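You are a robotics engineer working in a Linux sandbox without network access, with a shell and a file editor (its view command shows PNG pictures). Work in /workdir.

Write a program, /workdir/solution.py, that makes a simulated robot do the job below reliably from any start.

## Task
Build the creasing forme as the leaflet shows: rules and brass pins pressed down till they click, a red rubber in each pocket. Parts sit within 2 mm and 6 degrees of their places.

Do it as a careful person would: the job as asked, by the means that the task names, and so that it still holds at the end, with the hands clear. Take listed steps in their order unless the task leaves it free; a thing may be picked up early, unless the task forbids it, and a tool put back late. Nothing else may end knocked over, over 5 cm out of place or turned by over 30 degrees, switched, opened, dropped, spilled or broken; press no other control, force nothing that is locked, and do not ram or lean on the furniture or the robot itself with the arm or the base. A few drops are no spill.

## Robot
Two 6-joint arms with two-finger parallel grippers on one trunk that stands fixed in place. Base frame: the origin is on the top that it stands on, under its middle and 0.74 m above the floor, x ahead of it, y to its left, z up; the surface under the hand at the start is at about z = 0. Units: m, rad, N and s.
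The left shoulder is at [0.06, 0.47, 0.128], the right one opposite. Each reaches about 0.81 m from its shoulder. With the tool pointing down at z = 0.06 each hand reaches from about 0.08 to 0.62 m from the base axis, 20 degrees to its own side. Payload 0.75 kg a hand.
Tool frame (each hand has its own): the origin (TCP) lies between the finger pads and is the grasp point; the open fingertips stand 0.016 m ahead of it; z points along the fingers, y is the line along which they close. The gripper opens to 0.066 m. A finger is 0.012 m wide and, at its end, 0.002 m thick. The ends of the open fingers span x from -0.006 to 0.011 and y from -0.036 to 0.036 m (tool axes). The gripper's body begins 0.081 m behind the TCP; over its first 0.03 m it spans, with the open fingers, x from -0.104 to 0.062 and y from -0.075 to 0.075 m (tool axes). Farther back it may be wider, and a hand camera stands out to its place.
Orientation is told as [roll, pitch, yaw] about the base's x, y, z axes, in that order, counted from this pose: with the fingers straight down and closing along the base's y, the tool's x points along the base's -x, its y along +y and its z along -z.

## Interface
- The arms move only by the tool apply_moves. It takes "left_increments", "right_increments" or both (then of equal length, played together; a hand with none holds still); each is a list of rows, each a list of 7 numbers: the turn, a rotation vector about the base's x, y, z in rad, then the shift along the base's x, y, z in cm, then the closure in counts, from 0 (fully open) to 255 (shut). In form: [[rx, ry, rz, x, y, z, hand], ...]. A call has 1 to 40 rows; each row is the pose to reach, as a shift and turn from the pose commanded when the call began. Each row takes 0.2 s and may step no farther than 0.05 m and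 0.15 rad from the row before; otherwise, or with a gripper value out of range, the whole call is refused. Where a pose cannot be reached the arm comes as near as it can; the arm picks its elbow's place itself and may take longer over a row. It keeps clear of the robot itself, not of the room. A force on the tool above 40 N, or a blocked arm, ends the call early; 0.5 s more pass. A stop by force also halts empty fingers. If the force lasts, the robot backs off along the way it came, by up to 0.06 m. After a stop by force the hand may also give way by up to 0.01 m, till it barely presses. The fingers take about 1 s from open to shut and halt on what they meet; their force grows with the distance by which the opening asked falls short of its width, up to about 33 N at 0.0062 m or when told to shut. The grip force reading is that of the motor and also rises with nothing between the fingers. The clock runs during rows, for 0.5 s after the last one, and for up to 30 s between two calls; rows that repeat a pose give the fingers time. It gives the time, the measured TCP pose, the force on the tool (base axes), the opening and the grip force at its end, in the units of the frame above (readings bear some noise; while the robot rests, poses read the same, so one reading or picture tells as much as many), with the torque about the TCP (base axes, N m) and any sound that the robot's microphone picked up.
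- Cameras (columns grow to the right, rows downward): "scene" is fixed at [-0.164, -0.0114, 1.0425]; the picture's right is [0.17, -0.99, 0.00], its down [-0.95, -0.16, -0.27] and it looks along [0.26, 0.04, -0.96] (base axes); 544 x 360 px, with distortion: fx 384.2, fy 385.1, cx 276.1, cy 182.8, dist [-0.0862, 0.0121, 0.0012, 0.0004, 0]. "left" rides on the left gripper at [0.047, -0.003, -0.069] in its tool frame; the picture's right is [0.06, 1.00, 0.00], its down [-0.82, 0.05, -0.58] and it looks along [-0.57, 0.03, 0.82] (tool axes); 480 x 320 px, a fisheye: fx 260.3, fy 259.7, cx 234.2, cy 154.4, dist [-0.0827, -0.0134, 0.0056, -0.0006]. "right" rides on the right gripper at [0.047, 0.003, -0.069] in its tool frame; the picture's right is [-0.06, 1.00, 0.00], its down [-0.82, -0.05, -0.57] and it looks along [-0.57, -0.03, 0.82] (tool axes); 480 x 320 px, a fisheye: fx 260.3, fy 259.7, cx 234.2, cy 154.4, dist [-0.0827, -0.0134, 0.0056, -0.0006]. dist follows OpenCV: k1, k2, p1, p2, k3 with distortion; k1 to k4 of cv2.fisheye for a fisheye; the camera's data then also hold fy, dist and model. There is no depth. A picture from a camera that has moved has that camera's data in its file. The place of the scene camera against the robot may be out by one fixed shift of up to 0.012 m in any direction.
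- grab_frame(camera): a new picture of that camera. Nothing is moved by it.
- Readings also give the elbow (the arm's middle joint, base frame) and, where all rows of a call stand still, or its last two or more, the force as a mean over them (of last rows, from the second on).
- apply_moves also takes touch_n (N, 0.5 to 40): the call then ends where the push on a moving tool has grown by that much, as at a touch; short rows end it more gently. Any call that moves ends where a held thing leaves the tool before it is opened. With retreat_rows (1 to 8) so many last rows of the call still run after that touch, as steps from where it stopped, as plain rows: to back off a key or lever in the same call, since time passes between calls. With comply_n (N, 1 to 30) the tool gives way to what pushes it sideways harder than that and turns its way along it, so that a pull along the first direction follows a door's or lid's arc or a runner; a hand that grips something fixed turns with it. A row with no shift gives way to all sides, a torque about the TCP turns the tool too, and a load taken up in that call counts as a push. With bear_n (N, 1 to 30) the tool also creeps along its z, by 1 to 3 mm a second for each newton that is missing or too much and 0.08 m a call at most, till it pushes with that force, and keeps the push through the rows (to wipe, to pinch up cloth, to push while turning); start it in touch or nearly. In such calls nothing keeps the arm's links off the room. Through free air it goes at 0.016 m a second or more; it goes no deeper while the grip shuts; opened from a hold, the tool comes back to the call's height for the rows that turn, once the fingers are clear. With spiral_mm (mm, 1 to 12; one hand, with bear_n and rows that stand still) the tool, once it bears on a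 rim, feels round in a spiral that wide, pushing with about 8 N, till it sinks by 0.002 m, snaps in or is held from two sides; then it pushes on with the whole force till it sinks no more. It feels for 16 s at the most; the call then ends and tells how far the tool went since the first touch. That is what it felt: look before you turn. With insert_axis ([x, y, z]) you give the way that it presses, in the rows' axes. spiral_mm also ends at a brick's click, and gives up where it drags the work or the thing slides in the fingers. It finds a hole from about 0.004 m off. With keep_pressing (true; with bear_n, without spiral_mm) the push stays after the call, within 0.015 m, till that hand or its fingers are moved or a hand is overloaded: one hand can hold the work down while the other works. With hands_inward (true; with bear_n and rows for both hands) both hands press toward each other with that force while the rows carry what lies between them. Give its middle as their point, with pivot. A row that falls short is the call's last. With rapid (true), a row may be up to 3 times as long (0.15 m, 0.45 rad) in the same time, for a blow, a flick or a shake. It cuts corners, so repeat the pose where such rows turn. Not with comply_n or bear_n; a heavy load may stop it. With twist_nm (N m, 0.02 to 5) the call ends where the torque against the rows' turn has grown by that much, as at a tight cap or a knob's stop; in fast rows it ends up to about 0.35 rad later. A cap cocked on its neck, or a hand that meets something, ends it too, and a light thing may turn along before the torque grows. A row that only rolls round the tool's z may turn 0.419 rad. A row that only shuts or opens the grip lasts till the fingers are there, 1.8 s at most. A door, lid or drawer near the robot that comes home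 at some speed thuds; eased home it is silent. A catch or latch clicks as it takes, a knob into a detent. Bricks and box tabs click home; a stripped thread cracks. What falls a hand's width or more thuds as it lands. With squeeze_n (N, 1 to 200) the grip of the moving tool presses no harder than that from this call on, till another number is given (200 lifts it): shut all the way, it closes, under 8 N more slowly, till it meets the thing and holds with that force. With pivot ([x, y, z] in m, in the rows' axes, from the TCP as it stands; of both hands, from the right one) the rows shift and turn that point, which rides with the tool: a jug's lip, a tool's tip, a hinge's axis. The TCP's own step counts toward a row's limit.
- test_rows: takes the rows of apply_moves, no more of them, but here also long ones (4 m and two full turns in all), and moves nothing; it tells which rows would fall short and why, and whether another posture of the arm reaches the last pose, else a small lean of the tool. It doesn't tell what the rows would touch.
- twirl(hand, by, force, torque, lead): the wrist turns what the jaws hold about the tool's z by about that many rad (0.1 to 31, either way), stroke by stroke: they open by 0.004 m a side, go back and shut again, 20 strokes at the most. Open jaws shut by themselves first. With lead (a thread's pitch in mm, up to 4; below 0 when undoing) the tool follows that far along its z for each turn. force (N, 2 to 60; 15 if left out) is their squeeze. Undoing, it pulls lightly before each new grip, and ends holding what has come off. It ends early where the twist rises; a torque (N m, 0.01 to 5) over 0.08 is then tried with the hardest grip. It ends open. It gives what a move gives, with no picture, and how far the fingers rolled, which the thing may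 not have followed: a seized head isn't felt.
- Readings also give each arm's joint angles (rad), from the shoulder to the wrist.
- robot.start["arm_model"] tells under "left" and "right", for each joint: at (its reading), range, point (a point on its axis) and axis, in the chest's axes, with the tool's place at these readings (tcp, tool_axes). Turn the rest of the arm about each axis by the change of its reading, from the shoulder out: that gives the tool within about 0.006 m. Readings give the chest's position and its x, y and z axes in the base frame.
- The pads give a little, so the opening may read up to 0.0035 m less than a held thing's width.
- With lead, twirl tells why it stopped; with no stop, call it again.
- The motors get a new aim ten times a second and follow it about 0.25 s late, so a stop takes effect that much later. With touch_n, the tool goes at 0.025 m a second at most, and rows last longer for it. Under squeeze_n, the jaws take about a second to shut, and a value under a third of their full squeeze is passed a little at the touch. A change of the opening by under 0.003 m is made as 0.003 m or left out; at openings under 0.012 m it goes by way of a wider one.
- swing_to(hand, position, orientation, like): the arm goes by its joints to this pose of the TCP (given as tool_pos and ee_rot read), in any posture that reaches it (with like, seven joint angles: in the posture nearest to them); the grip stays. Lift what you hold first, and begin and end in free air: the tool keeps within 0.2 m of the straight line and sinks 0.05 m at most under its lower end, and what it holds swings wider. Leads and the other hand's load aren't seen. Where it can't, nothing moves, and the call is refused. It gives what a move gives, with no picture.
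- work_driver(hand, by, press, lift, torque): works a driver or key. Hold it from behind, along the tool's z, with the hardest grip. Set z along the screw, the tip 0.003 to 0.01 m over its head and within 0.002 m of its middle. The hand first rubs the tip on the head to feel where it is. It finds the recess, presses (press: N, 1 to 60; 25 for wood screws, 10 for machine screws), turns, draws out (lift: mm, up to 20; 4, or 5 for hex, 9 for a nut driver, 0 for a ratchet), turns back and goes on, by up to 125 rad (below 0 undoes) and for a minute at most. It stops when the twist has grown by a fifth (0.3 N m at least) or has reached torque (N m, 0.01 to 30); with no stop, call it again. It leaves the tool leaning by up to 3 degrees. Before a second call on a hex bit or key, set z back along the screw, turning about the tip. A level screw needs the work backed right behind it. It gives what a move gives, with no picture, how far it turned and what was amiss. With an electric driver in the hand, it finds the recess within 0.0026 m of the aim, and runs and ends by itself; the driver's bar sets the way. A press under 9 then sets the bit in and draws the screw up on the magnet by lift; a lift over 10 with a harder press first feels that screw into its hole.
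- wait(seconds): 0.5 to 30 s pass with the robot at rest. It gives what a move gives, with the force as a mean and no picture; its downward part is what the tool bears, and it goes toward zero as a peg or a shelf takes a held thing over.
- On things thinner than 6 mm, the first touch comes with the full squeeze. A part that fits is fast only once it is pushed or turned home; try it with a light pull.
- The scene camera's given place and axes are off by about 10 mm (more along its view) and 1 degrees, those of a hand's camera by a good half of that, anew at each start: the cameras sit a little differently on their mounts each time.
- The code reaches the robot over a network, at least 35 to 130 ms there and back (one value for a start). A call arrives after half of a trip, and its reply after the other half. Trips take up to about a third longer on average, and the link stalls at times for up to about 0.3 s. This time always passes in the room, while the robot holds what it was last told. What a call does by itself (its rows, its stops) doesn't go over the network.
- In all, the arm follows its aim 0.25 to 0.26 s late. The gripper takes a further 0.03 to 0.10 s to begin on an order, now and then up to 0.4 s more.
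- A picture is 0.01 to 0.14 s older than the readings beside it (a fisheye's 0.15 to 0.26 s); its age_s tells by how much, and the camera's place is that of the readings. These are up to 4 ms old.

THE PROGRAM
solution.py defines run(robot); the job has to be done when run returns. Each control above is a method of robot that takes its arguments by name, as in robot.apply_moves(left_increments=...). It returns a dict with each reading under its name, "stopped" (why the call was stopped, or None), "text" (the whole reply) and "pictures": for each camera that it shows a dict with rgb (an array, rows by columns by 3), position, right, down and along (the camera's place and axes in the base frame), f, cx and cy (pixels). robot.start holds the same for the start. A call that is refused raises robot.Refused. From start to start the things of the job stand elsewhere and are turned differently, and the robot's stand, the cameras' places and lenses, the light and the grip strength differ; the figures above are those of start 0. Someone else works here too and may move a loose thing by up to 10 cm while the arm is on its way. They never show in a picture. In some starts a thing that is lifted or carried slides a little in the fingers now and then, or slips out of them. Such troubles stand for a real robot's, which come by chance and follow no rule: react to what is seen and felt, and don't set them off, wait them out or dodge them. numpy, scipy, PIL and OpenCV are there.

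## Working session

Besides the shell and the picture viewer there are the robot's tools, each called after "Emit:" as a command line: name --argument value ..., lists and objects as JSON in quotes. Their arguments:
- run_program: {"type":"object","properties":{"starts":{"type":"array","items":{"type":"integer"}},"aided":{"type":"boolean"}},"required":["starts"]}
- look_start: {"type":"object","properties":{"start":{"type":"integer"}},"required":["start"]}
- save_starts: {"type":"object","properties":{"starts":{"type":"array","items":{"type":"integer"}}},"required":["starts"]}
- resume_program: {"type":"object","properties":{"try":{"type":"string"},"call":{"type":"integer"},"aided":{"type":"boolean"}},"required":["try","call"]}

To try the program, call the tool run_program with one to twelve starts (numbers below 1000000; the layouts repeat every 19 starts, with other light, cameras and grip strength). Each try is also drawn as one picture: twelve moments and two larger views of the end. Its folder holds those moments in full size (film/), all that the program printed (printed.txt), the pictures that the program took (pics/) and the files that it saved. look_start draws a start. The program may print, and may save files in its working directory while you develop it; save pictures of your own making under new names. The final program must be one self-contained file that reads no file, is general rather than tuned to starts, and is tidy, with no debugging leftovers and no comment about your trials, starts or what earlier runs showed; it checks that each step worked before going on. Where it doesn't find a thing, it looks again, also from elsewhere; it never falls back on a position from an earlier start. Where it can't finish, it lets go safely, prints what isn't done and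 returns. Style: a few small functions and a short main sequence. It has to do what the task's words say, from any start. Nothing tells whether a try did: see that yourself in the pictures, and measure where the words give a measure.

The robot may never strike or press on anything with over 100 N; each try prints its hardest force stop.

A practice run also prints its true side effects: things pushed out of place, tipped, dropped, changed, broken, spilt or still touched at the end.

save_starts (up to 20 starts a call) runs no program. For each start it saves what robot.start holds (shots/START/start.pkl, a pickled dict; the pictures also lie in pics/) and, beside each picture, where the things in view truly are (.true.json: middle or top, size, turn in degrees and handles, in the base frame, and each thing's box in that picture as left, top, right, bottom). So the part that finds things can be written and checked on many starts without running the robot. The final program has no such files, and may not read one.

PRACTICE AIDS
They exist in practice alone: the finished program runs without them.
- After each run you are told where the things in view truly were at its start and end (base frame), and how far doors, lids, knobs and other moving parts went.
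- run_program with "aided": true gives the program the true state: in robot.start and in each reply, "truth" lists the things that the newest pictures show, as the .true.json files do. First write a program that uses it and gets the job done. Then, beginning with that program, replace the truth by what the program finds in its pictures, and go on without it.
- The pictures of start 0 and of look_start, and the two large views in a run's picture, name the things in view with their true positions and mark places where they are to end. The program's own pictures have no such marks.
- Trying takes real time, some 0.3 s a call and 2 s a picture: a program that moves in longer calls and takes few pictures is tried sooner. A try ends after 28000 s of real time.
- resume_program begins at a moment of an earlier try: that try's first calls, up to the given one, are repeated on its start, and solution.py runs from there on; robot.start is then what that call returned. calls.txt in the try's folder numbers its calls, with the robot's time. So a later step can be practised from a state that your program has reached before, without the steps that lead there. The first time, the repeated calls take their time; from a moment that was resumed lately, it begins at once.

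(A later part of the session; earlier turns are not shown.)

View /workdir/v/a.png

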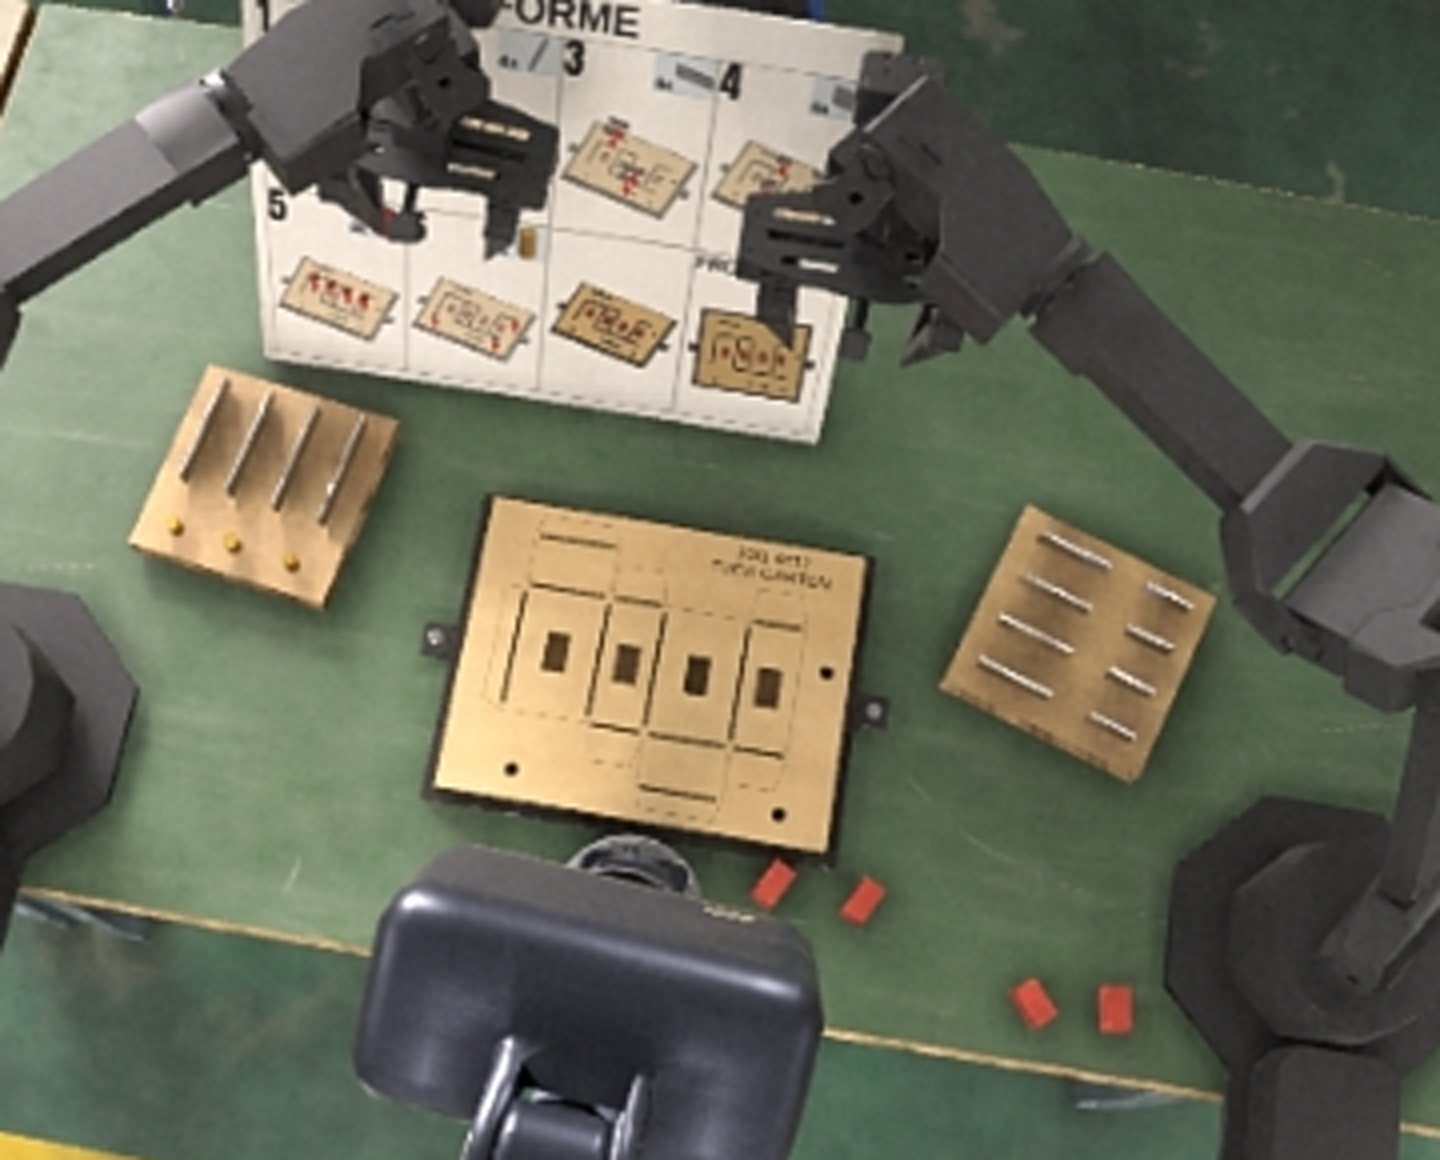

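View /workdir/v/b.png

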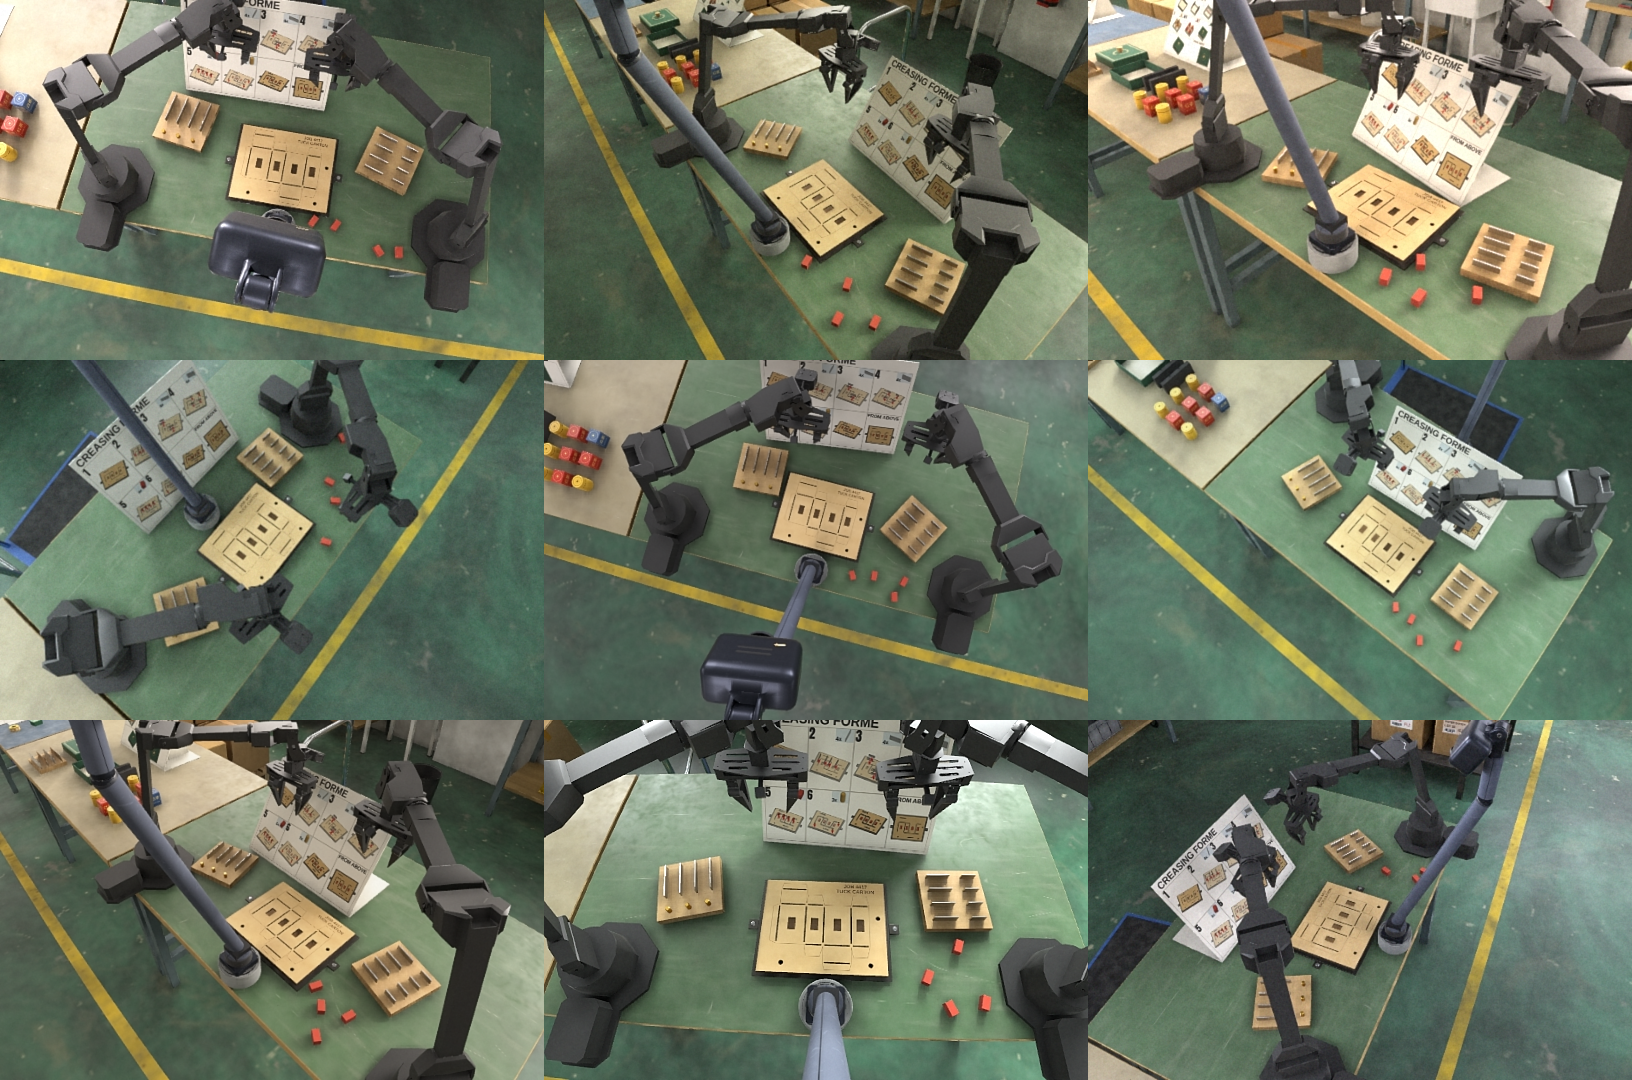

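View /workdir/v/c.png

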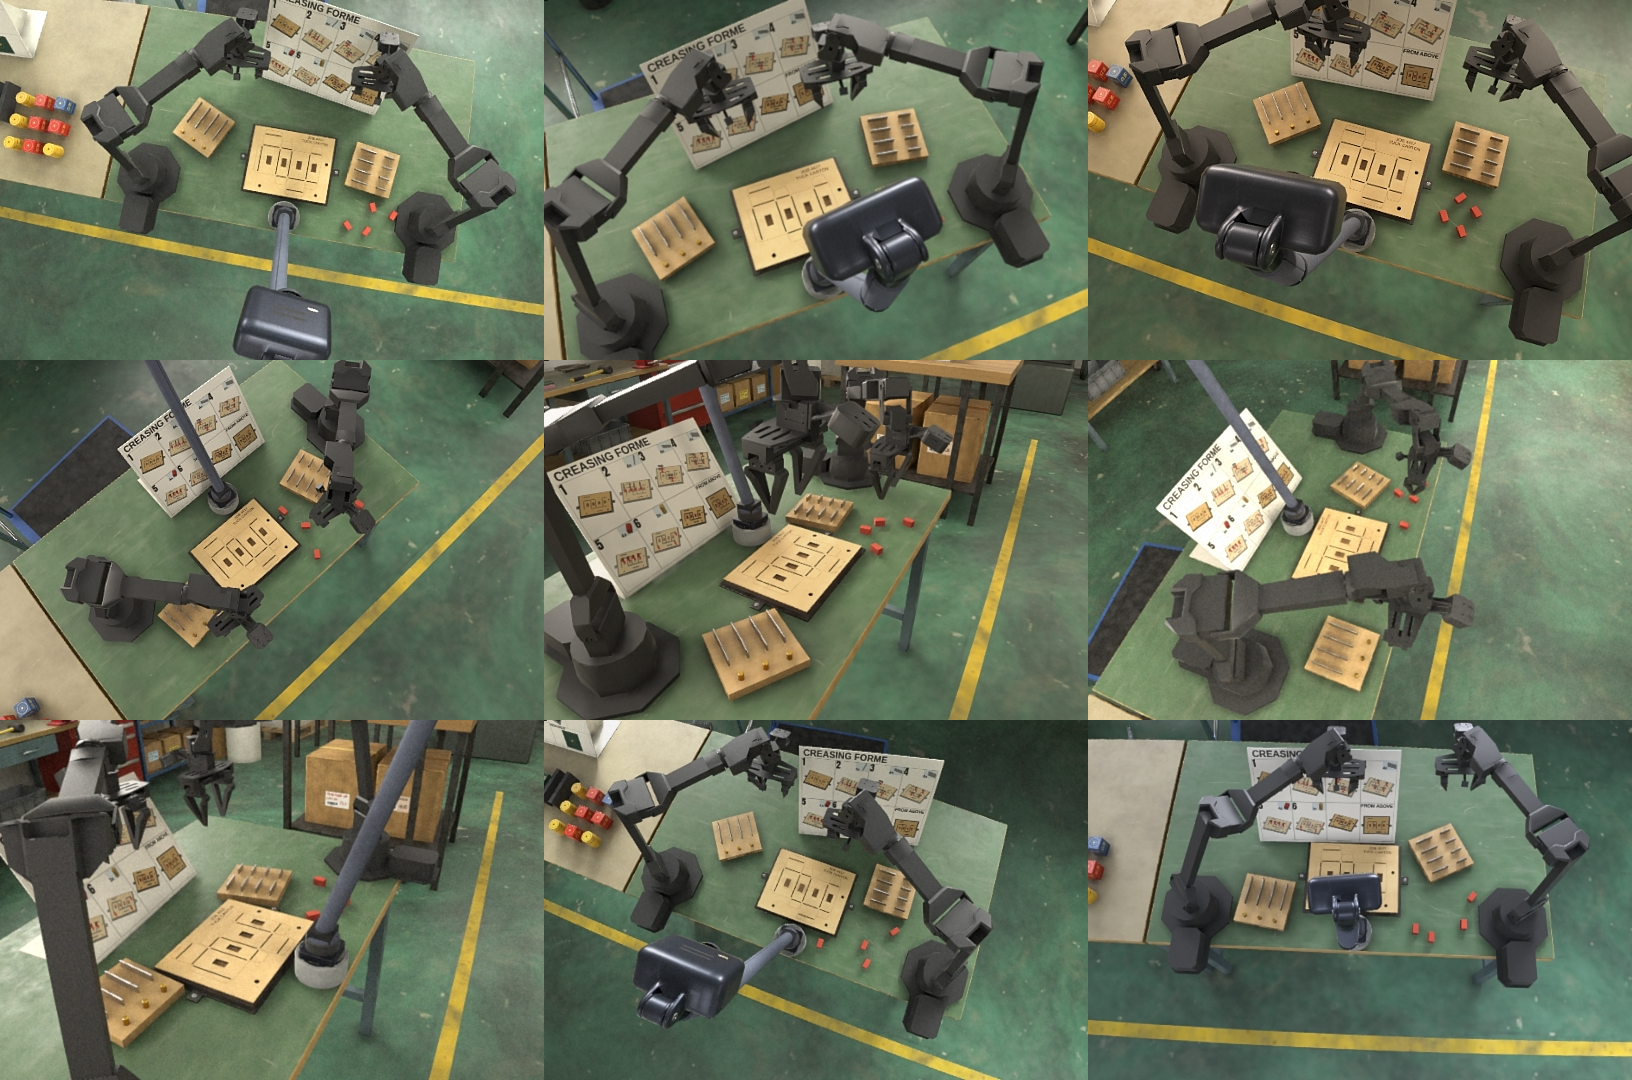

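```bash
cd /workdir; python3 -c "
import pickle,json,re
for i in range(19):
    s=pickle.load(open(f'shots/{i}/start.pkl','rb'))
    print('==',i, s['left_tool_pos'],s['left_ee_rot'],s['right_tool_pos'],s['right_ee_rot'],s['chest position'], s['arm_model']['left']['point'][1], s['arm_model']['right']['point'][1])
    p=s['pictures']['scene']; print('  scene',p['position'],p['along'],p['f'],p['rgb'].shape,p['model'], '| hand', s['pictures']['left']['f'],s['pictures']['left']['model'],s['pictures']['left']['rgb'].shape, s['pictures']['right']['f'],s['pictures']['right']['model'], list(s['pictures']))
    names={}
    for c in ('scene','left','right'):
        try: t=json.load(open(f'shots/{i}/pics/000_{c}.true.json'))
        except: continue
        for th in t['things']:
            names.setdefault(th['name'],set()).add((tuple(th['centre']),th['yaw'],tuple(th['size'])))
    for n,v in names.items():
        print('  ',n,len(v),[ (a,b) for a,b,c in sorted(v)][:4], sorted(v)[0][2])
"; python3 -c "
import pickle
s=pickle.load(open('/workdir/shots/3/start.pkl','rb')); print(s['text'])"
```

```text
== 0 [0.3717, 0.1913, 0.2143] [0.005, 0.009, -0.002] [0.3445, -0.0824, 0.2121] [-0.012, 0.007, 0.0] [-0.0, -0.0002, 0.128] [0.06, 0.47, 0.0] [0.06, -0.47, 0.0]
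  scene [-0.164  -0.0114  1.0425] [ 0.262   0.0442 -0.964 ] 384.2 (360, 544, 3) radial | hand 260.3 fisheye (320, 480, 3) 260.3 fisheye ['scene', 'right', 'left']
   ejection rubber 4 [((-0.01, -0.278, 0.009), -51.0), ((-0.005, -0.334, 0.009), -84.0), ((0.039, -0.155, 0.009), -115.0), ((0.04, -0.094, 0.009), -118.0)] (0.016, 0.028, 0.018)
   long creasing rule 4 [((0.281, 0.256, 0.022), -99.0), ((0.286, 0.291, 0.022), -99.0), ((0.292, 0.327, 0.022), -99.0), ((0.297, 0.363, 0.022), -99.0)] (0.003, 0.084, 0.023)
   medium creasing rule 4 [((0.209, -0.238, 0.022), -108.0), ((0.243, -0.25, 0.022), -108.0), ((0.277, -0.261, 0.022), -108.0), ((0.312, -0.272, 0.022), -108.0)] (0.054, 0.003, 0.023)
   short creasing rule 4 [((0.186, -0.309, 0.022), -108.0), ((0.22, -0.32, 0.022), -108.0), ((0.254, -0.331, 0.022), -108.0), ((0.289, -0.342, 0.022), -108.0)] (0.034, 0.003, 0.023)
== 1 [0.3292, 0.131, 0.2502] [0.011, 0.008, -0.002] [0.3617, -0.2111, 0.2139] [-0.009, 0.007, 0.0] [-0.0001, 0.0001, 0.128] [0.06, 0.47, 0.0] [0.06, -0.47, 0.0]
  scene [-0.2352 -0.5127  0.8056] [ 0.4094  0.53   -0.7426] 366.3 (360, 544, 3) radial | hand 260.3 fisheye (320, 480, 3) 260.3 fisheye ['scene', 'right', 'left']
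   ejection rubber 4 [((0.002, -0.272, 0.009), -66.0), ((0.032, -0.115, 0.009), -63.0), ((0.061, -0.329, 0.009), -67.0), ((0.073, -0.222, 0.009), -53.0)] (0.016, 0.028, 0.018)
   long creasing rule 4 [((0.202, 0.383, 0.022), -54.0), ((0.223, 0.354, 0.022), -54.0), ((0.244, 0.325, 0.022), -54.0), ((0.266, 0.296, 0.022), -54.0)] (0.003, 0.084, 0.023)
   medium creasing rule 4 [((0.176, -0.31, 0.022), -68.0), ((0.209, -0.297, 0.022), -68.0), ((0.242, -0.283, 0.022), -68.0), ((0.276, -0.27, 0.022), -68.0)] (0.054, 0.003, 0.023)
   short creasing rule 4 [((0.204, -0.379, 0.022), -68.0), ((0.237, -0.365, 0.022), -68.0), ((0.27, -0.352, 0.022), -68.0), ((0.304, -0.338, 0.022), -68.0)] (0.034, 0.003, 0.023)
== 2 [0.3296, 0.1303, 0.2129] [0.011, 0.007, -0.002] [0.3154, -0.1607, 0.2492] [-0.009, 0.007, 0.0] [-0.0001, 0.0001, 0.1279] [0.06, 0.47, 0.0] [0.06, -0.47, 0.0]
  scene [-0.419  -0.4546  0.635 ] [ 0.614   0.533  -0.5822] 438.3 (360, 544, 3) radial | hand 260.3 fisheye (320, 480, 3) 260.3 fisheye ['scene', 'right', 'left']
   ejection rubber 4 [((0.017, -0.198, 0.009), -85.0), ((0.017, -0.121, 0.009), -69.0), ((0.09, -0.276, 0.009), -62.0), ((0.091, -0.15, 0.009), -55.0)] (0.016, 0.028, 0.018)
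   long creasing rule 4 [((0.169, 0.337, 0.022), -65.0), ((0.184, 0.305, 0.022), -65.0), ((0.199, 0.272, 0.022), -65.0), ((0.214, 0.239, 0.022), -65.0)] (0.003, 0.084, 0.023)
   medium creasing rule 4 [((0.15, -0.26, 0.022), -79.0), ((0.186, -0.253, 0.022), -79.0), ((0.221, -0.246, 0.022), -79.0), ((0.256, -0.239, 0.022), -79.0)] (0.054, 0.003, 0.023)
   short creasing rule 4 [((0.165, -0.332, 0.022), -79.0), ((0.2, -0.325, 0.022), -79.0), ((0.236, -0.318, 0.022), -79.0), ((0.271, -0.311, 0.022), -79.0)] (0.034, 0.003, 0.023)
== 3 [0.3623, 0.2092, 0.214] [0.009, 0.009, -0.002] [0.3325, -0.1217, 0.2134] [-0.009, 0.007, 0.001] [-0.0, 0.0, 0.128] [0.06, 0.47, 0.0] [0.06, -0.47, 0.0]
  scene [ 0.4077 -0.159   1.0153] [-0.1718  0.224  -0.9593] 349.4 (360, 544, 3) radial | hand 260.3 fisheye (320, 480, 3) 260.3 fisheye ['scene', 'right', 'left']
   ejection rubber 4 [((0.185, 0.473, 0.009), 59.0), ((0.243, 0.319, 0.009), 96.0), ((0.293, 0.278, 0.009), 122.0), ((0.346, 0.154, 0.009), 109.0)] (0.016, 0.028, 0.018)
   long creasing rule 4 [((0.105, -0.283, 0.022), 58.0), ((0.125, -0.252, 0.022), 58.0), ((0.144, -0.222, 0.022), 58.0), ((0.163, -0.192, 0.022), 58.0)] (0.003, 0.084, 0.023)
   medium creasing rule 4 [((-0.013, 0.246, 0.022), 85.0), ((0.023, 0.243, 0.022), 85.0), ((0.059, 0.239, 0.022), 85.0), ((0.095, 0.236, 0.022), 85.0)] (0.054, 0.003, 0.023)
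   short creasing rule 4 [((-0.006, 0.32, 0.022), 85.0), ((0.03, 0.316, 0.022), 85.0), ((0.066, 0.313, 0.022), 85.0), ((0.101, 0.31, 0.022), 85.0)] (0.034, 0.003, 0.023)
== 4 [0.3366, 0.1115, 0.2124] [0.012, 0.009, 0.0] [0.3616, -0.2097, 0.2141] [-0.007, 0.007, 0.002] [0.0001, -0.0001, 0.128] [0.06, 0.47, 0.0] [0.06, -0.47, 0.0]
  scene [-0.0122 -0.0454  1.0265] [ 0.0927  0.024  -0.9954] 331.2 (360, 544, 3) radial | hand 260.3 fisheye (320, 480, 3) 260.3 fisheye ['scene', 'right', 'left']
   ejection rubber 4 [((-0.014, -0.268, 0.009), -74.0), ((0.018, -0.126, 0.009), -62.0), ((0.033, -0.192, 0.009), -88.0), ((0.039, -0.286, 0.009), -104.0)] (0.016, 0.028, 0.018)
   long creasing rule 4 [((0.291, 0.296, 0.022), -87.0), ((0.293, 0.26, 0.022), -87.0), ((0.295, 0.224, 0.022), -87.0), ((0.297, 0.188, 0.022), -87.0)] (0.003, 0.084, 0.023)
   medium creasing rule 4 [((0.176, -0.223, 0.022), -119.0), ((0.207, -0.24, 0.022), -119.0), ((0.239, -0.258, 0.022), -119.0), ((0.27, -0.275, 0.022), -119.0)] (0.054, 0.003, 0.023)
   short creasing rule 4 [((0.14, -0.288, 0.022), -119.0), ((0.171, -0.305, 0.022), -119.0), ((0.203, -0.322, 0.022), -119.0), ((0.234, -0.34, 0.022), -119.0)] (0.034, 0.003, 0.023)
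== 5 [0.3275, 0.1342, 0.2138] [0.009, 0.007, -0.002] [0.3343, -0.1194, 0.2492] [-0.01, 0.002, 0.0] [0.0, -0.0002, 0.128] [0.06, 0.47, 0.0] [0.06, -0.47, 0.0]
  scene [0.8412 0.2739 1.3497] [-0.2622 -0.2119 -0.9415] 436.7 (360, 544, 3) radial | hand 260.3 fisheye (320, 480, 3) 260.3 fisheye ['scene', 'right', 'left']
   ejection rubber 4 [((0.541, 0.373, 0.009), 103.0), ((0.562, 0.158, 0.009), 129.0), ((0.562, 0.217, 0.009), 102.0), ((0.598, 0.274, 0.009), 126.0)] (0.016, 0.028, 0.018)
   long creasing rule 4 [((0.36, -0.373, 0.022), 72.0), ((0.371, -0.338, 0.022), 72.0), ((0.382, -0.304, 0.022), 72.0), ((0.393, -0.27, 0.022), 72.0)] (0.003, 0.084, 0.023)
   medium creasing rule 4 [((0.347, 0.272, 0.022), 89.0), ((0.383, 0.271, 0.022), 89.0), ((0.419, 0.27, 0.022), 89.0), ((0.455, 0.27, 0.022), 89.0)] (0.054, 0.003, 0.023)
   short creasing rule 4 [((0.349, 0.346, 0.022), 89.0), ((0.385, 0.345, 0.022), 89.0), ((0.421, 0.344, 0.022), 89.0), ((0.457, 0.344, 0.022), 89.0)] (0.034, 0.003, 0.023)
== 6 [0.363, 0.2072, 0.2136] [0.007, 0.011, -0.002] [0.3358, -0.1116, 0.2419] [-0.01, 0.005, 0.0] [0.0001, 0.0, 0.1279] [0.06, 0.47, 0.0] [0.06, -0.47, 0.0]
  scene [-0.3011 -0.4435  0.8014] [ 0.4712  0.4929 -0.7314] 383.8 (360, 544, 3) radial | hand 260.3 fisheye (320, 480, 3) 260.3 fisheye ['scene', 'right', 'left']
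   ejection rubber 4 [((0.008, -0.242, 0.009), -37.0), ((0.067, -0.202, 0.009), -47.0), ((0.093, -0.26, 0.009), -103.0), ((0.097, -0.158, 0.009), -113.0)] (0.016, 0.028, 0.018)
   long creasing rule 4 [((0.222, 0.39, 0.022), -76.0), ((0.231, 0.355, 0.022), -76.0), ((0.239, 0.32, 0.022), -76.0), ((0.248, 0.285, 0.022), -76.0)] (0.003, 0.084, 0.023)
   medium creasing rule 4 [((0.211, -0.226, 0.022), -105.0), ((0.245, -0.235, 0.022), -105.0), ((0.28, -0.245, 0.022), -105.0), ((0.315, -0.254, 0.022), -105.0)] (0.054, 0.003, 0.023)
   short creasing rule 4 [((0.191, -0.298, 0.022), -105.0), ((0.226, -0.307, 0.022), -105.0), ((0.261, -0.316, 0.022), -105.0), ((0.296, -0.326, 0.022), -105.0)] (0.034, 0.003, 0.023)
== 7 [0.3307, 0.1259, 0.2129] [0.01, 0.009, -0.002] [0.3209, -0.1489, 0.2136] [-0.009, 0.007, 0.0] [0.0, 0.0001, 0.1281] [0.06, 0.47, 0.0] [0.06, -0.47, 0.0]
  scene [-0.0848  0.0026  0.6238] [ 0.4513  0.0149 -0.8922] 306.2 (360, 544, 3) radial | hand 260.3 fisheye (320, 480, 3) 260.3 fisheye ['scene', 'right', 'left']
   ejection rubber 4 [((0.007, -0.247, 0.009), -67.0), ((0.019, -0.319, 0.009), -107.0), ((0.068, -0.207, 0.009), -115.0), ((0.136, -0.281, 0.009), -110.0)] (0.016, 0.028, 0.018)
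   long creasing rule 4 [((0.265, 0.387, 0.022), -76.0), ((0.274, 0.352, 0.022), -76.0), ((0.282, 0.317, 0.022), -76.0), ((0.291, 0.282, 0.022), -76.0)] (0.003, 0.084, 0.023)
   medium creasing rule 4 [((0.196, -0.257, 0.022), -88.0), ((0.232, -0.256, 0.022), -88.0), ((0.268, -0.254, 0.022), -88.0), ((0.304, -0.253, 0.022), -88.0)] (0.054, 0.003, 0.023)
   short creasing rule 4 [((0.199, -0.331, 0.022), -88.0), ((0.235, -0.33, 0.022), -88.0), ((0.271, -0.328, 0.022), -88.0), ((0.307, -0.327, 0.022), -88.0)] (0.034, 0.003, 0.023)
== 8 [0.3322, 0.1223, 0.2135] [0.009, 0.007, -0.002] [0.3333, -0.1191, 0.2128] [-0.009, 0.007, 0.002] [-0.0001, 0.0001, 0.1281] [0.06, 0.47, 0.0] [0.06, -0.47, 0.0]
  scene [-0.2169  0.7359  1.1206] [ 0.2502 -0.581  -0.7745] 448.1 (360, 544, 3) radial | hand 260.3 fisheye (320, 480, 3) 260.3 fisheye ['scene', 'right', 'left']
   ejection rubber 3 [((0.003, -0.297, 0.009), -104.0), ((0.017, -0.253, 0.009), -126.0), ((0.124, -0.249, 0.009), -115.0)] (0.016, 0.028, 0.018)
   long creasing rule 4 [((0.203, 0.369, 0.022), -64.0), ((0.218, 0.336, 0.022), -64.0), ((0.234, 0.304, 0.022), -64.0), ((0.249, 0.271, 0.022), -64.0)] (0.003, 0.084, 0.023)
   medium creasing rule 4 [((0.235, -0.243, 0.022), -121.0), ((0.266, -0.262, 0.022), -121.0), ((0.297, -0.28, 0.022), -121.0), ((0.328, -0.298, 0.022), -121.0)] (0.054, 0.003, 0.023)
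   short creasing rule 4 [((0.197, -0.307, 0.022), -121.0), ((0.228, -0.325, 0.022), -121.0), ((0.259, -0.344, 0.022), -121.0), ((0.29, -0.362, 0.022), -121.0)] (0.034, 0.003, 0.023)
   brass lay pin 1 [((0.137, 0.327, 0.022), -64.0)] (0.01, 0.01, 0.023)
== 9 [0.3751, 0.1855, 0.2134] [0.007, 0.007, 0.0] [0.3757, -0.1829, 0.2133] [-0.007, 0.011, 0.002] [-0.0002, 0.0, 0.128] [0.06, 0.47, 0.0] [0.06, -0.47, 0.0]
  scene [0.0119 0.0256 1.0502] [ 0.0848  0.0149 -0.9963] 316.1 (360, 544, 3) radial | hand 260.3 fisheye (320, 480, 3) 260.3 fisheye ['scene', 'right', 'left']
   ejection rubber 4 [((0.002, -0.273, 0.009), -115.0), ((0.01, -0.209, 0.009), -45.0), ((0.067, -0.353, 0.009), -113.0), ((0.082, -0.282, 0.009), -68.0)] (0.016, 0.028, 0.018)
   long creasing rule 4 [((0.244, 0.257, 0.022), -116.0), ((0.259, 0.289, 0.022), -116.0), ((0.275, 0.322, 0.022), -116.0), ((0.29, 0.354, 0.022), -116.0)] (0.003, 0.084, 0.023)
   medium creasing rule 4 [((0.154, -0.224, 0.022), -98.0), ((0.19, -0.229, 0.022), -98.0), ((0.226, -0.234, 0.022), -98.0), ((0.261, -0.239, 0.022), -98.0)] (0.054, 0.003, 0.023)
   short creasing rule 2 [((0.216, -0.307, 0.022), -98.0), ((0.251, -0.312, 0.022), -98.0)] (0.034, 0.003, 0.023)
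   brass lay pin 2 [((0.198, 0.339, 0.022), -116.0), ((0.217, 0.379, 0.022), -116.0)] (0.01, 0.01, 0.023)
== 10 [0.3403, 0.0998, 0.212] [0.012, 0.007, -0.002] [0.3238, -0.1437, 0.2129] [-0.012, 0.009, 0.0] [-0.0001, -0.0001, 0.1281] [0.06, 0.47, 0.0] [0.06, -0.47, 0.0]
  scene [-0.225   0.0721  1.0032] [ 0.3951 -0.1414 -0.9077] 437.4 (360, 544, 3) radial | hand 260.3 fisheye (320, 480, 3) 260.3 fisheye ['scene', 'right', 'left']
   ejection rubber 2 [((0.122, -0.261, 0.009), -100.0), ((0.142, -0.185, 0.009), -132.0)] (0.016, 0.028, 0.018)
   long creasing rule 4 [((0.218, 0.372, 0.022), -72.0), ((0.229, 0.338, 0.022), -72.0), ((0.24, 0.303, 0.022), -72.0), ((0.251, 0.269, 0.022), -72.0)] (0.003, 0.084, 0.023)
   medium creasing rule 4 [((0.243, -0.26, 0.022), -100.0), ((0.279, -0.266, 0.022), -100.0), ((0.314, -0.272, 0.022), -100.0), ((0.35, -0.278, 0.022), -100.0)] (0.054, 0.003, 0.023)
   short creasing rule 4 [((0.231, -0.332, 0.022), -100.0), ((0.266, -0.339, 0.022), -100.0), ((0.302, -0.345, 0.022), -100.0), ((0.337, -0.351, 0.022), -100.0)] (0.034, 0.003, 0.023)
   brass lay pin 2 [((0.148, 0.34, 0.022), -72.0), ((0.161, 0.297, 0.022), -72.0)] (0.01, 0.01, 0.023)
== 11 [0.3271, 0.1371, 0.2403] [0.012, 0.009, -0.002] [0.3557, -0.2199, 0.2144] [-0.007, 0.006, 0.0] [-0.0, -0.0001, 0.1283] [0.06, 0.47, 0.0] [0.06, -0.47, 0.0]
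  scene [-0.1764 -0.08    0.9664] [ 0.3075  0.0907 -0.9472] 384.7 (360, 544, 3) radial | hand 260.3 fisheye (320, 480, 3) 260.3 fisheye ['scene', 'right', 'left']
   ejection rubber 4 [((0.075, -0.255, 0.009), -57.0), ((0.101, -0.204, 0.009), -60.0), ((0.135, -0.281, 0.009), -47.0), ((0.159, -0.235, 0.009), -128.0)] (0.016, 0.028, 0.018)
   long creasing rule 4 [((0.249, 0.337, 0.022), -50.0), ((0.272, 0.31, 0.022), -50.0), ((0.295, 0.282, 0.022), -50.0), ((0.318, 0.255, 0.022), -50.0)] (0.003, 0.084, 0.023)
   medium creasing rule 4 [((0.24, -0.216, 0.022), -92.0), ((0.276, -0.217, 0.022), -92.0), ((0.312, -0.218, 0.022), -92.0), ((0.348, -0.219, 0.022), -92.0)] (0.054, 0.003, 0.023)
   short creasing rule 4 [((0.237, -0.289, 0.022), -92.0), ((0.273, -0.291, 0.022), -92.0), ((0.309, -0.292, 0.022), -92.0), ((0.345, -0.293, 0.022), -92.0)] (0.034, 0.003, 0.023)
== 12 [0.3258, 0.1395, 0.2525] [0.009, 0.005, -0.001] [0.3546, -0.2219, 0.2139] [-0.007, 0.009, 0.002] [-0.0, -0.0, 0.1281] [0.06, 0.47, 0.0] [0.06, -0.47, 0.0]
  scene [ 0.5453 -0.2621  1.3226] [-0.2174  0.1996 -0.9555] 428.1 (360, 544, 3) radial | hand 260.3 fisheye (320, 480, 3) 260.3 fisheye ['scene', 'right', 'left']
   ejection rubber 4 [((0.163, 0.119, 0.009), 95.0), ((0.252, 0.139, 0.009), 140.0), ((0.318, 0.321, 0.009), 100.0), ((0.346, 0.098, 0.009), 52.0)] (0.016, 0.028, 0.018)
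   long creasing rule 4 [((0.191, -0.264, 0.022), 98.0), ((0.196, -0.3, 0.022), 98.0), ((0.201, -0.335, 0.022), 98.0), ((0.206, -0.371, 0.022), 98.0)] (0.003, 0.084, 0.023)
   medium creasing rule 4 [((0.091, 0.222, 0.022), 108.0), ((0.126, 0.233, 0.022), 108.0), ((0.16, 0.244, 0.022), 108.0), ((0.194, 0.255, 0.022), 108.0)] (0.054, 0.003, 0.023)
   short creasing rule 3 [((0.103, 0.304, 0.022), 108.0), ((0.138, 0.315, 0.022), 108.0), ((0.172, 0.326, 0.022), 108.0)] (0.034, 0.003, 0.023)
   brass lay pin 1 [((0.281, -0.351, 0.022), 98.0)] (0.01, 0.01, 0.023)
== 13 [0.3517, 0.0455, 0.2109] [0.014, 0.009, -0.002] [0.3113, -0.2795, 0.3245] [-0.007, 0.005, 0.004] [-0.0, -0.0002, 0.128] [0.06, 0.47, 0.0] [0.06, -0.47, 0.0]
  scene [ 0.5862 -0.7095  0.5918] [-0.4008  0.7233 -0.5624] 401.3 (360, 544, 3) radial | hand 260.3 fisheye (320, 480, 3) 260.3 fisheye ['scene', 'right', 'left']
   ejection rubber 4 [((0.257, 0.16, 0.009), 99.0), ((0.274, 0.218, 0.009), 123.0), ((0.317, 0.09, 0.009), 63.0), ((0.345, 0.254, 0.009), 75.0)] (0.016, 0.028, 0.018)
   long creasing rule 4 [((0.199, -0.356, 0.022), 59.0), ((0.218, -0.325, 0.022), 59.0), ((0.236, -0.294, 0.022), 59.0), ((0.255, -0.263, 0.022), 59.0)] (0.003, 0.084, 0.023)
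   medium creasing rule 4 [((0.053, 0.151, 0.022), 97.0), ((0.088, 0.156, 0.022), 97.0), ((0.124, 0.16, 0.022), 97.0), ((0.16, 0.164, 0.022), 97.0)] (0.054, 0.003, 0.023)
   short creasing rule 4 [((0.044, 0.225, 0.022), 97.0), ((0.079, 0.229, 0.022), 97.0), ((0.115, 0.234, 0.022), 97.0), ((0.151, 0.238, 0.022), 97.0)] (0.034, 0.003, 0.023)
== 14 [0.3473, 0.0701, 0.2373] [0.012, 0.007, 0.0] [0.4044, -0.3088, 0.2397] [-0.005, 0.007, 0.002] [0.0001, -0.0002, 0.1282] [0.06, 0.47, 0.0] [0.06, -0.47, 0.0]
  scene [ 0.4155 -0.5411  0.8864] [-0.1603  0.4907 -0.8564] 332.2 (360, 544, 3) radial | hand 260.3 fisheye (320, 480, 3) 260.3 fisheye ['scene', 'right', 'left']
   ejection rubber 4 [((0.283, 0.215, 0.009), 59.0), ((0.335, 0.089, 0.009), 85.0), ((0.34, 0.205, 0.009), 66.0), ((0.356, 0.281, 0.009), 132.0)] (0.016, 0.028, 0.018)
   long creasing rule 4 [((0.256, -0.403, 0.022), 87.0), ((0.258, -0.367, 0.022), 87.0), ((0.26, -0.331, 0.022), 87.0), ((0.262, -0.295, 0.022), 87.0)] (0.003, 0.084, 0.023)
   medium creasing rule 4 [((0.084, 0.204, 0.022), 69.0), ((0.117, 0.192, 0.022), 69.0), ((0.151, 0.179, 0.022), 69.0), ((0.185, 0.166, 0.022), 69.0)] (0.054, 0.003, 0.023)
   short creasing rule 4 [((0.11, 0.274, 0.022), 69.0), ((0.143, 0.261, 0.022), 69.0), ((0.177, 0.248, 0.022), 69.0), ((0.211, 0.236, 0.022), 69.0)] (0.034, 0.003, 0.023)
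== 15 [0.3363, 0.1122, 0.2446] [0.01, 0.007, -0.002] [0.3233, -0.1446, 0.2143] [-0.009, 0.005, 0.002] [-0.0, -0.0001, 0.1279] [0.06, 0.47, 0.0] [0.06, -0.47, 0.0]
  scene [-0.2283  0.6142  0.5786] [ 0.3946 -0.7548 -0.5239] 448.1 (360, 544, 3) radial | hand 260.3 fisheye (320, 480, 3) 260.3 fisheye ['scene', 'right', 'left']
   ejection rubber 2 [((0.082, -0.154, 0.009), -43.0), ((0.126, -0.305, 0.009), -96.0)] (0.016, 0.028, 0.018)
   long creasing rule 4 [((0.299, 0.175, 0.022), -94.0), ((0.302, 0.211, 0.022), -94.0), ((0.305, 0.247, 0.022), -94.0), ((0.307, 0.283, 0.022), -94.0)] (0.003, 0.084, 0.023)
   medium creasing rule 4 [((0.206, -0.204, 0.022), -78.0), ((0.241, -0.196, 0.022), -78.0), ((0.276, -0.189, 0.022), -78.0), ((0.311, -0.182, 0.022), -78.0)] (0.054, 0.003, 0.023)
   short creasing rule 4 [((0.221, -0.276, 0.022), -78.0), ((0.256, -0.269, 0.022), -78.0), ((0.291, -0.262, 0.022), -78.0), ((0.326, -0.254, 0.022), -78.0)] (0.034, 0.003, 0.023)
   brass lay pin 2 [((0.226, 0.235, 0.022), -94.0), ((0.23, 0.28, 0.022), -94.0)] (0.01, 0.01, 0.023)
== 16 [0.3767, 0.1827, 0.214] [0.009, 0.007, -0.001] [0.274, -0.0951, 0.268] [-0.011, 0.007, 0.0] [0.0002, -0.0, 0.1278] [0.06, 0.47, 0.0] [0.06, -0.47, 0.0]
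  scene [-0.0641 -0.1263  1.0214] [ 0.2091  0.0751 -0.975 ] 315.5 (360, 544, 3) radial | hand 260.3 fisheye (320, 480, 3) 260.3 fisheye ['scene', 'right', 'left']
   ejection rubber 4 [((0.016, -0.252, 0.009), -101.0), ((0.025, -0.092, 0.009), -86.0), ((0.069, -0.227, 0.009), -96.0), ((0.144, -0.305, 0.009), -129.0)] (0.016, 0.028, 0.018)
   long creasing rule 4 [((0.261, 0.37, 0.022), -54.0), ((0.282, 0.341, 0.022), -54.0), ((0.304, 0.312, 0.022), -54.0), ((0.325, 0.283, 0.022), -54.0)] (0.003, 0.084, 0.023)
   medium creasing rule 4 [((0.215, -0.224, 0.022), -89.0), ((0.251, -0.224, 0.022), -89.0), ((0.287, -0.223, 0.022), -89.0), ((0.323, -0.223, 0.022), -89.0)] (0.054, 0.003, 0.023)
   short creasing rule 4 [((0.216, -0.298, 0.022), -89.0), ((0.252, -0.298, 0.022), -89.0), ((0.288, -0.297, 0.022), -89.0), ((0.324, -0.297, 0.022), -89.0)] (0.034, 0.003, 0.023)
== 17 [0.3486, 0.0629, 0.2126] [0.01, 0.007, -0.002] [0.3751, -0.2706, 0.2147] [-0.004, 0.009, 0.0] [-0.0001, -0.0, 0.1281] [0.06, 0.47, 0.0] [0.06, -0.47, 0.0]
  scene [-0.3377 -0.0141  1.2788] [ 0.336   0.0151 -0.9417] 448.1 (360, 544, 3) radial | hand 260.3 fisheye (320, 480, 3) 260.3 fisheye ['scene', 'right', 'left']
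   ejection rubber 4 [((-0.001, -0.224, 0.009), -92.0), ((0.022, -0.178, 0.009), -93.0), ((0.041, -0.32, 0.009), -92.0), ((0.127, -0.348, 0.009), -127.0)] (0.016, 0.028, 0.018)
   long creasing rule 4 [((0.1, 0.21, 0.022), -99.0), ((0.105, 0.245, 0.022), -99.0), ((0.111, 0.281, 0.022), -99.0), ((0.116, 0.317, 0.022), -99.0)] (0.003, 0.084, 0.023)
   medium creasing rule 4 [((0.207, -0.252, 0.022), -63.0), ((0.239, -0.236, 0.022), -63.0), ((0.271, -0.219, 0.022), -63.0), ((0.303, -0.203, 0.022), -63.0)] (0.054, 0.003, 0.023)
   short creasing rule 4 [((0.24, -0.318, 0.022), -63.0), ((0.272, -0.302, 0.022), -63.0), ((0.304, -0.286, 0.022), -63.0), ((0.336, -0.269, 0.022), -63.0)] (0.034, 0.003, 0.023)
== 18 [0.3299, 0.1302, 0.2571] [0.01, 0.007, -0.002] [0.3112, -0.1689, 0.2418] [-0.009, 0.007, 0.0] [0.0, 0.0001, 0.1277] [0.06, 0.47, 0.0] [0.06, -0.47, 0.0]
  scene [-0.1518  0.2793  1.3517] [ 0.215  -0.1685 -0.962 ] 438.3 (360, 544, 3) radial | hand 260.3 fisheye (320, 480, 3) 260.3 fisheye ['scene', 'right', 'left']
   ejection rubber 4 [((0.016, -0.107, 0.009), -78.0), ((0.091, -0.267, 0.009), -89.0), ((0.132, -0.324, 0.009), -87.0), ((0.135, -0.275, 0.009), -93.0)] (0.016, 0.028, 0.018)
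   long creasing rule 4 [((0.14, 0.211, 0.022), -95.0), ((0.143, 0.247, 0.022), -95.0), ((0.147, 0.282, 0.022), -95.0), ((0.15, 0.318, 0.022), -95.0)] (0.003, 0.084, 0.023)
   medium creasing rule 4 [((0.208, -0.27, 0.022), -86.0), ((0.244, -0.268, 0.022), -86.0), ((0.28, -0.265, 0.022), -86.0), ((0.316, -0.262, 0.022), -86.0)] (0.054, 0.003, 0.023)
   short creasing rule 4 [((0.214, -0.344, 0.022), -86.0), ((0.249, -0.342, 0.022), -86.0), ((0.285, -0.339, 0.022), -86.0), ((0.321, -0.336, 0.022), -86.0)] (0.034, 0.003, 0.023)
clock: 0.0
left_tool_pos: [0.3623, 0.2092, 0.214]
left_ee_rot: [0.009, 0.009, -0.002]
left_ft_force: [-0.3, -0.5, 0.5]
left_torque: [0.0, -0.03, -0.02]
left_opening: 0.066
left_grasp_force: 0.1
left_joint angles: [0.712, 0.143, 0.0, 1.438, 0.0, 1.574, 0.71]
left_elbow: [0.1369, 0.4041, 0.4172]
right_tool_pos: [0.3325, -0.1217, 0.2134]
right_ee_rot: [-0.009, 0.007, 0.001]
right_ft_force: [0.1, 0.0, 0.0]
right_torque: [0.0, -0.03, 0.02]
right_opening: 0.066
right_grasp_force: 0.1
right_joint angles: [0.908, 0.297, 0.0, 1.22, 0.0, 1.635, 0.904]
right_elbow: [0.1492, -0.3559, 0.3968]
chest position: [-0.0, 0.0, 0.128]
chest axes: [[1.0, 0.0, 0.0], [0.0, 1.0, 0.0], [0.0, 0.0, 1.0]]
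```

Emit:
look_start --start 7

```text
clock: 0.0
left_tool_pos: [0.3307, 0.1259, 0.2129]
left_ee_rot: [0.01, 0.009, -0.002]
left_ft_force: [0.1, 0.8, 0.9]
left_torque: [0.08, 0.05, 0.0]
left_opening: 0.0659
left_grasp_force: 0.1
left_joint angles: [0.902, 0.281, 0.0, 1.246, 0.002, 1.628, 0.902]
left_elbow: [0.147, 0.3601, 0.4001]
right_tool_pos: [0.3209, -0.1489, 0.2136]
right_ee_rot: [-0.009, 0.007, 0.0]
right_ft_force: [-0.5, -0.1, 1.0]
right_torque: [-0.01, 0.02, -0.04]
right_opening: 0.0659
right_grasp_force: 0.1
right_joint angles: [0.888, 0.194, 0.0, 1.368, 0.002, 1.592, 0.887]
right_elbow: [0.133, -0.38, 0.4109]
chest position: [0.0, 0.0001, 0.1281]
chest axes: [[1.0, -0.0004, 0.0], [0.0004, 1.0, 0.0], [0.0, 0.0, 1.0]]
head pan, tilt: [0.033, 1.103]
pictures: runs/002_start7/pics/000_scene.png, runs/002_start7/pics/000_right.png, runs/002_start7/pics/000_left.png
```

View /workdir/runs/002_start7/pics/000_scene.png

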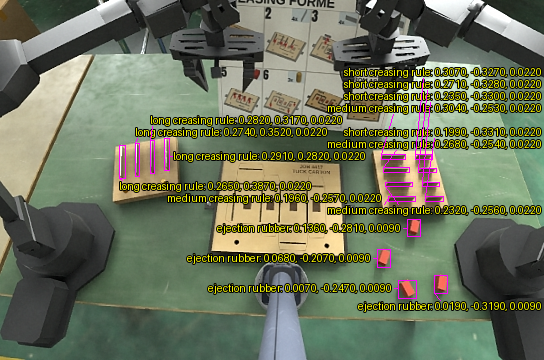

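```bash
cd /workdir; ls -R runs | head; python3 -c "
import cv2,numpy as np,pickle
for i in range(19):
    s=pickle.load(open(f'shots/{i}/start.pkl','rb')); print(i,[l for l in s['text'].split('\n') if 'head' in l], [k for k in s if 'head' in k])
ims=[cv2.imread(f'shots/{i}/pics/000_{h}.png') for i in (1,2,3,7,5,13) for h in ('left','right')]
cv2.imwrite('v/b.png',np.vstack([np.hstack(ims[r*4:r*4+4]) for r in range(3)]))
"
```

```text
runs:
002_start7

runs/002_start7:
pics

runs/002_start7/pics:
000_left.json
000_left.png
000_right.json
0 [] []
1 [] []
2 [] []
3 [] []
4 [] []
5 [] []
6 [] []
7 ['head pan, tilt: [0.033, 1.103]'] ['head pan, tilt']
8 [] []
9 [] []
10 [] []
11 [] []
12 [] []
13 [] []
14 [] []
15 [] []
16 [] []
17 [] []
18 [] []
```

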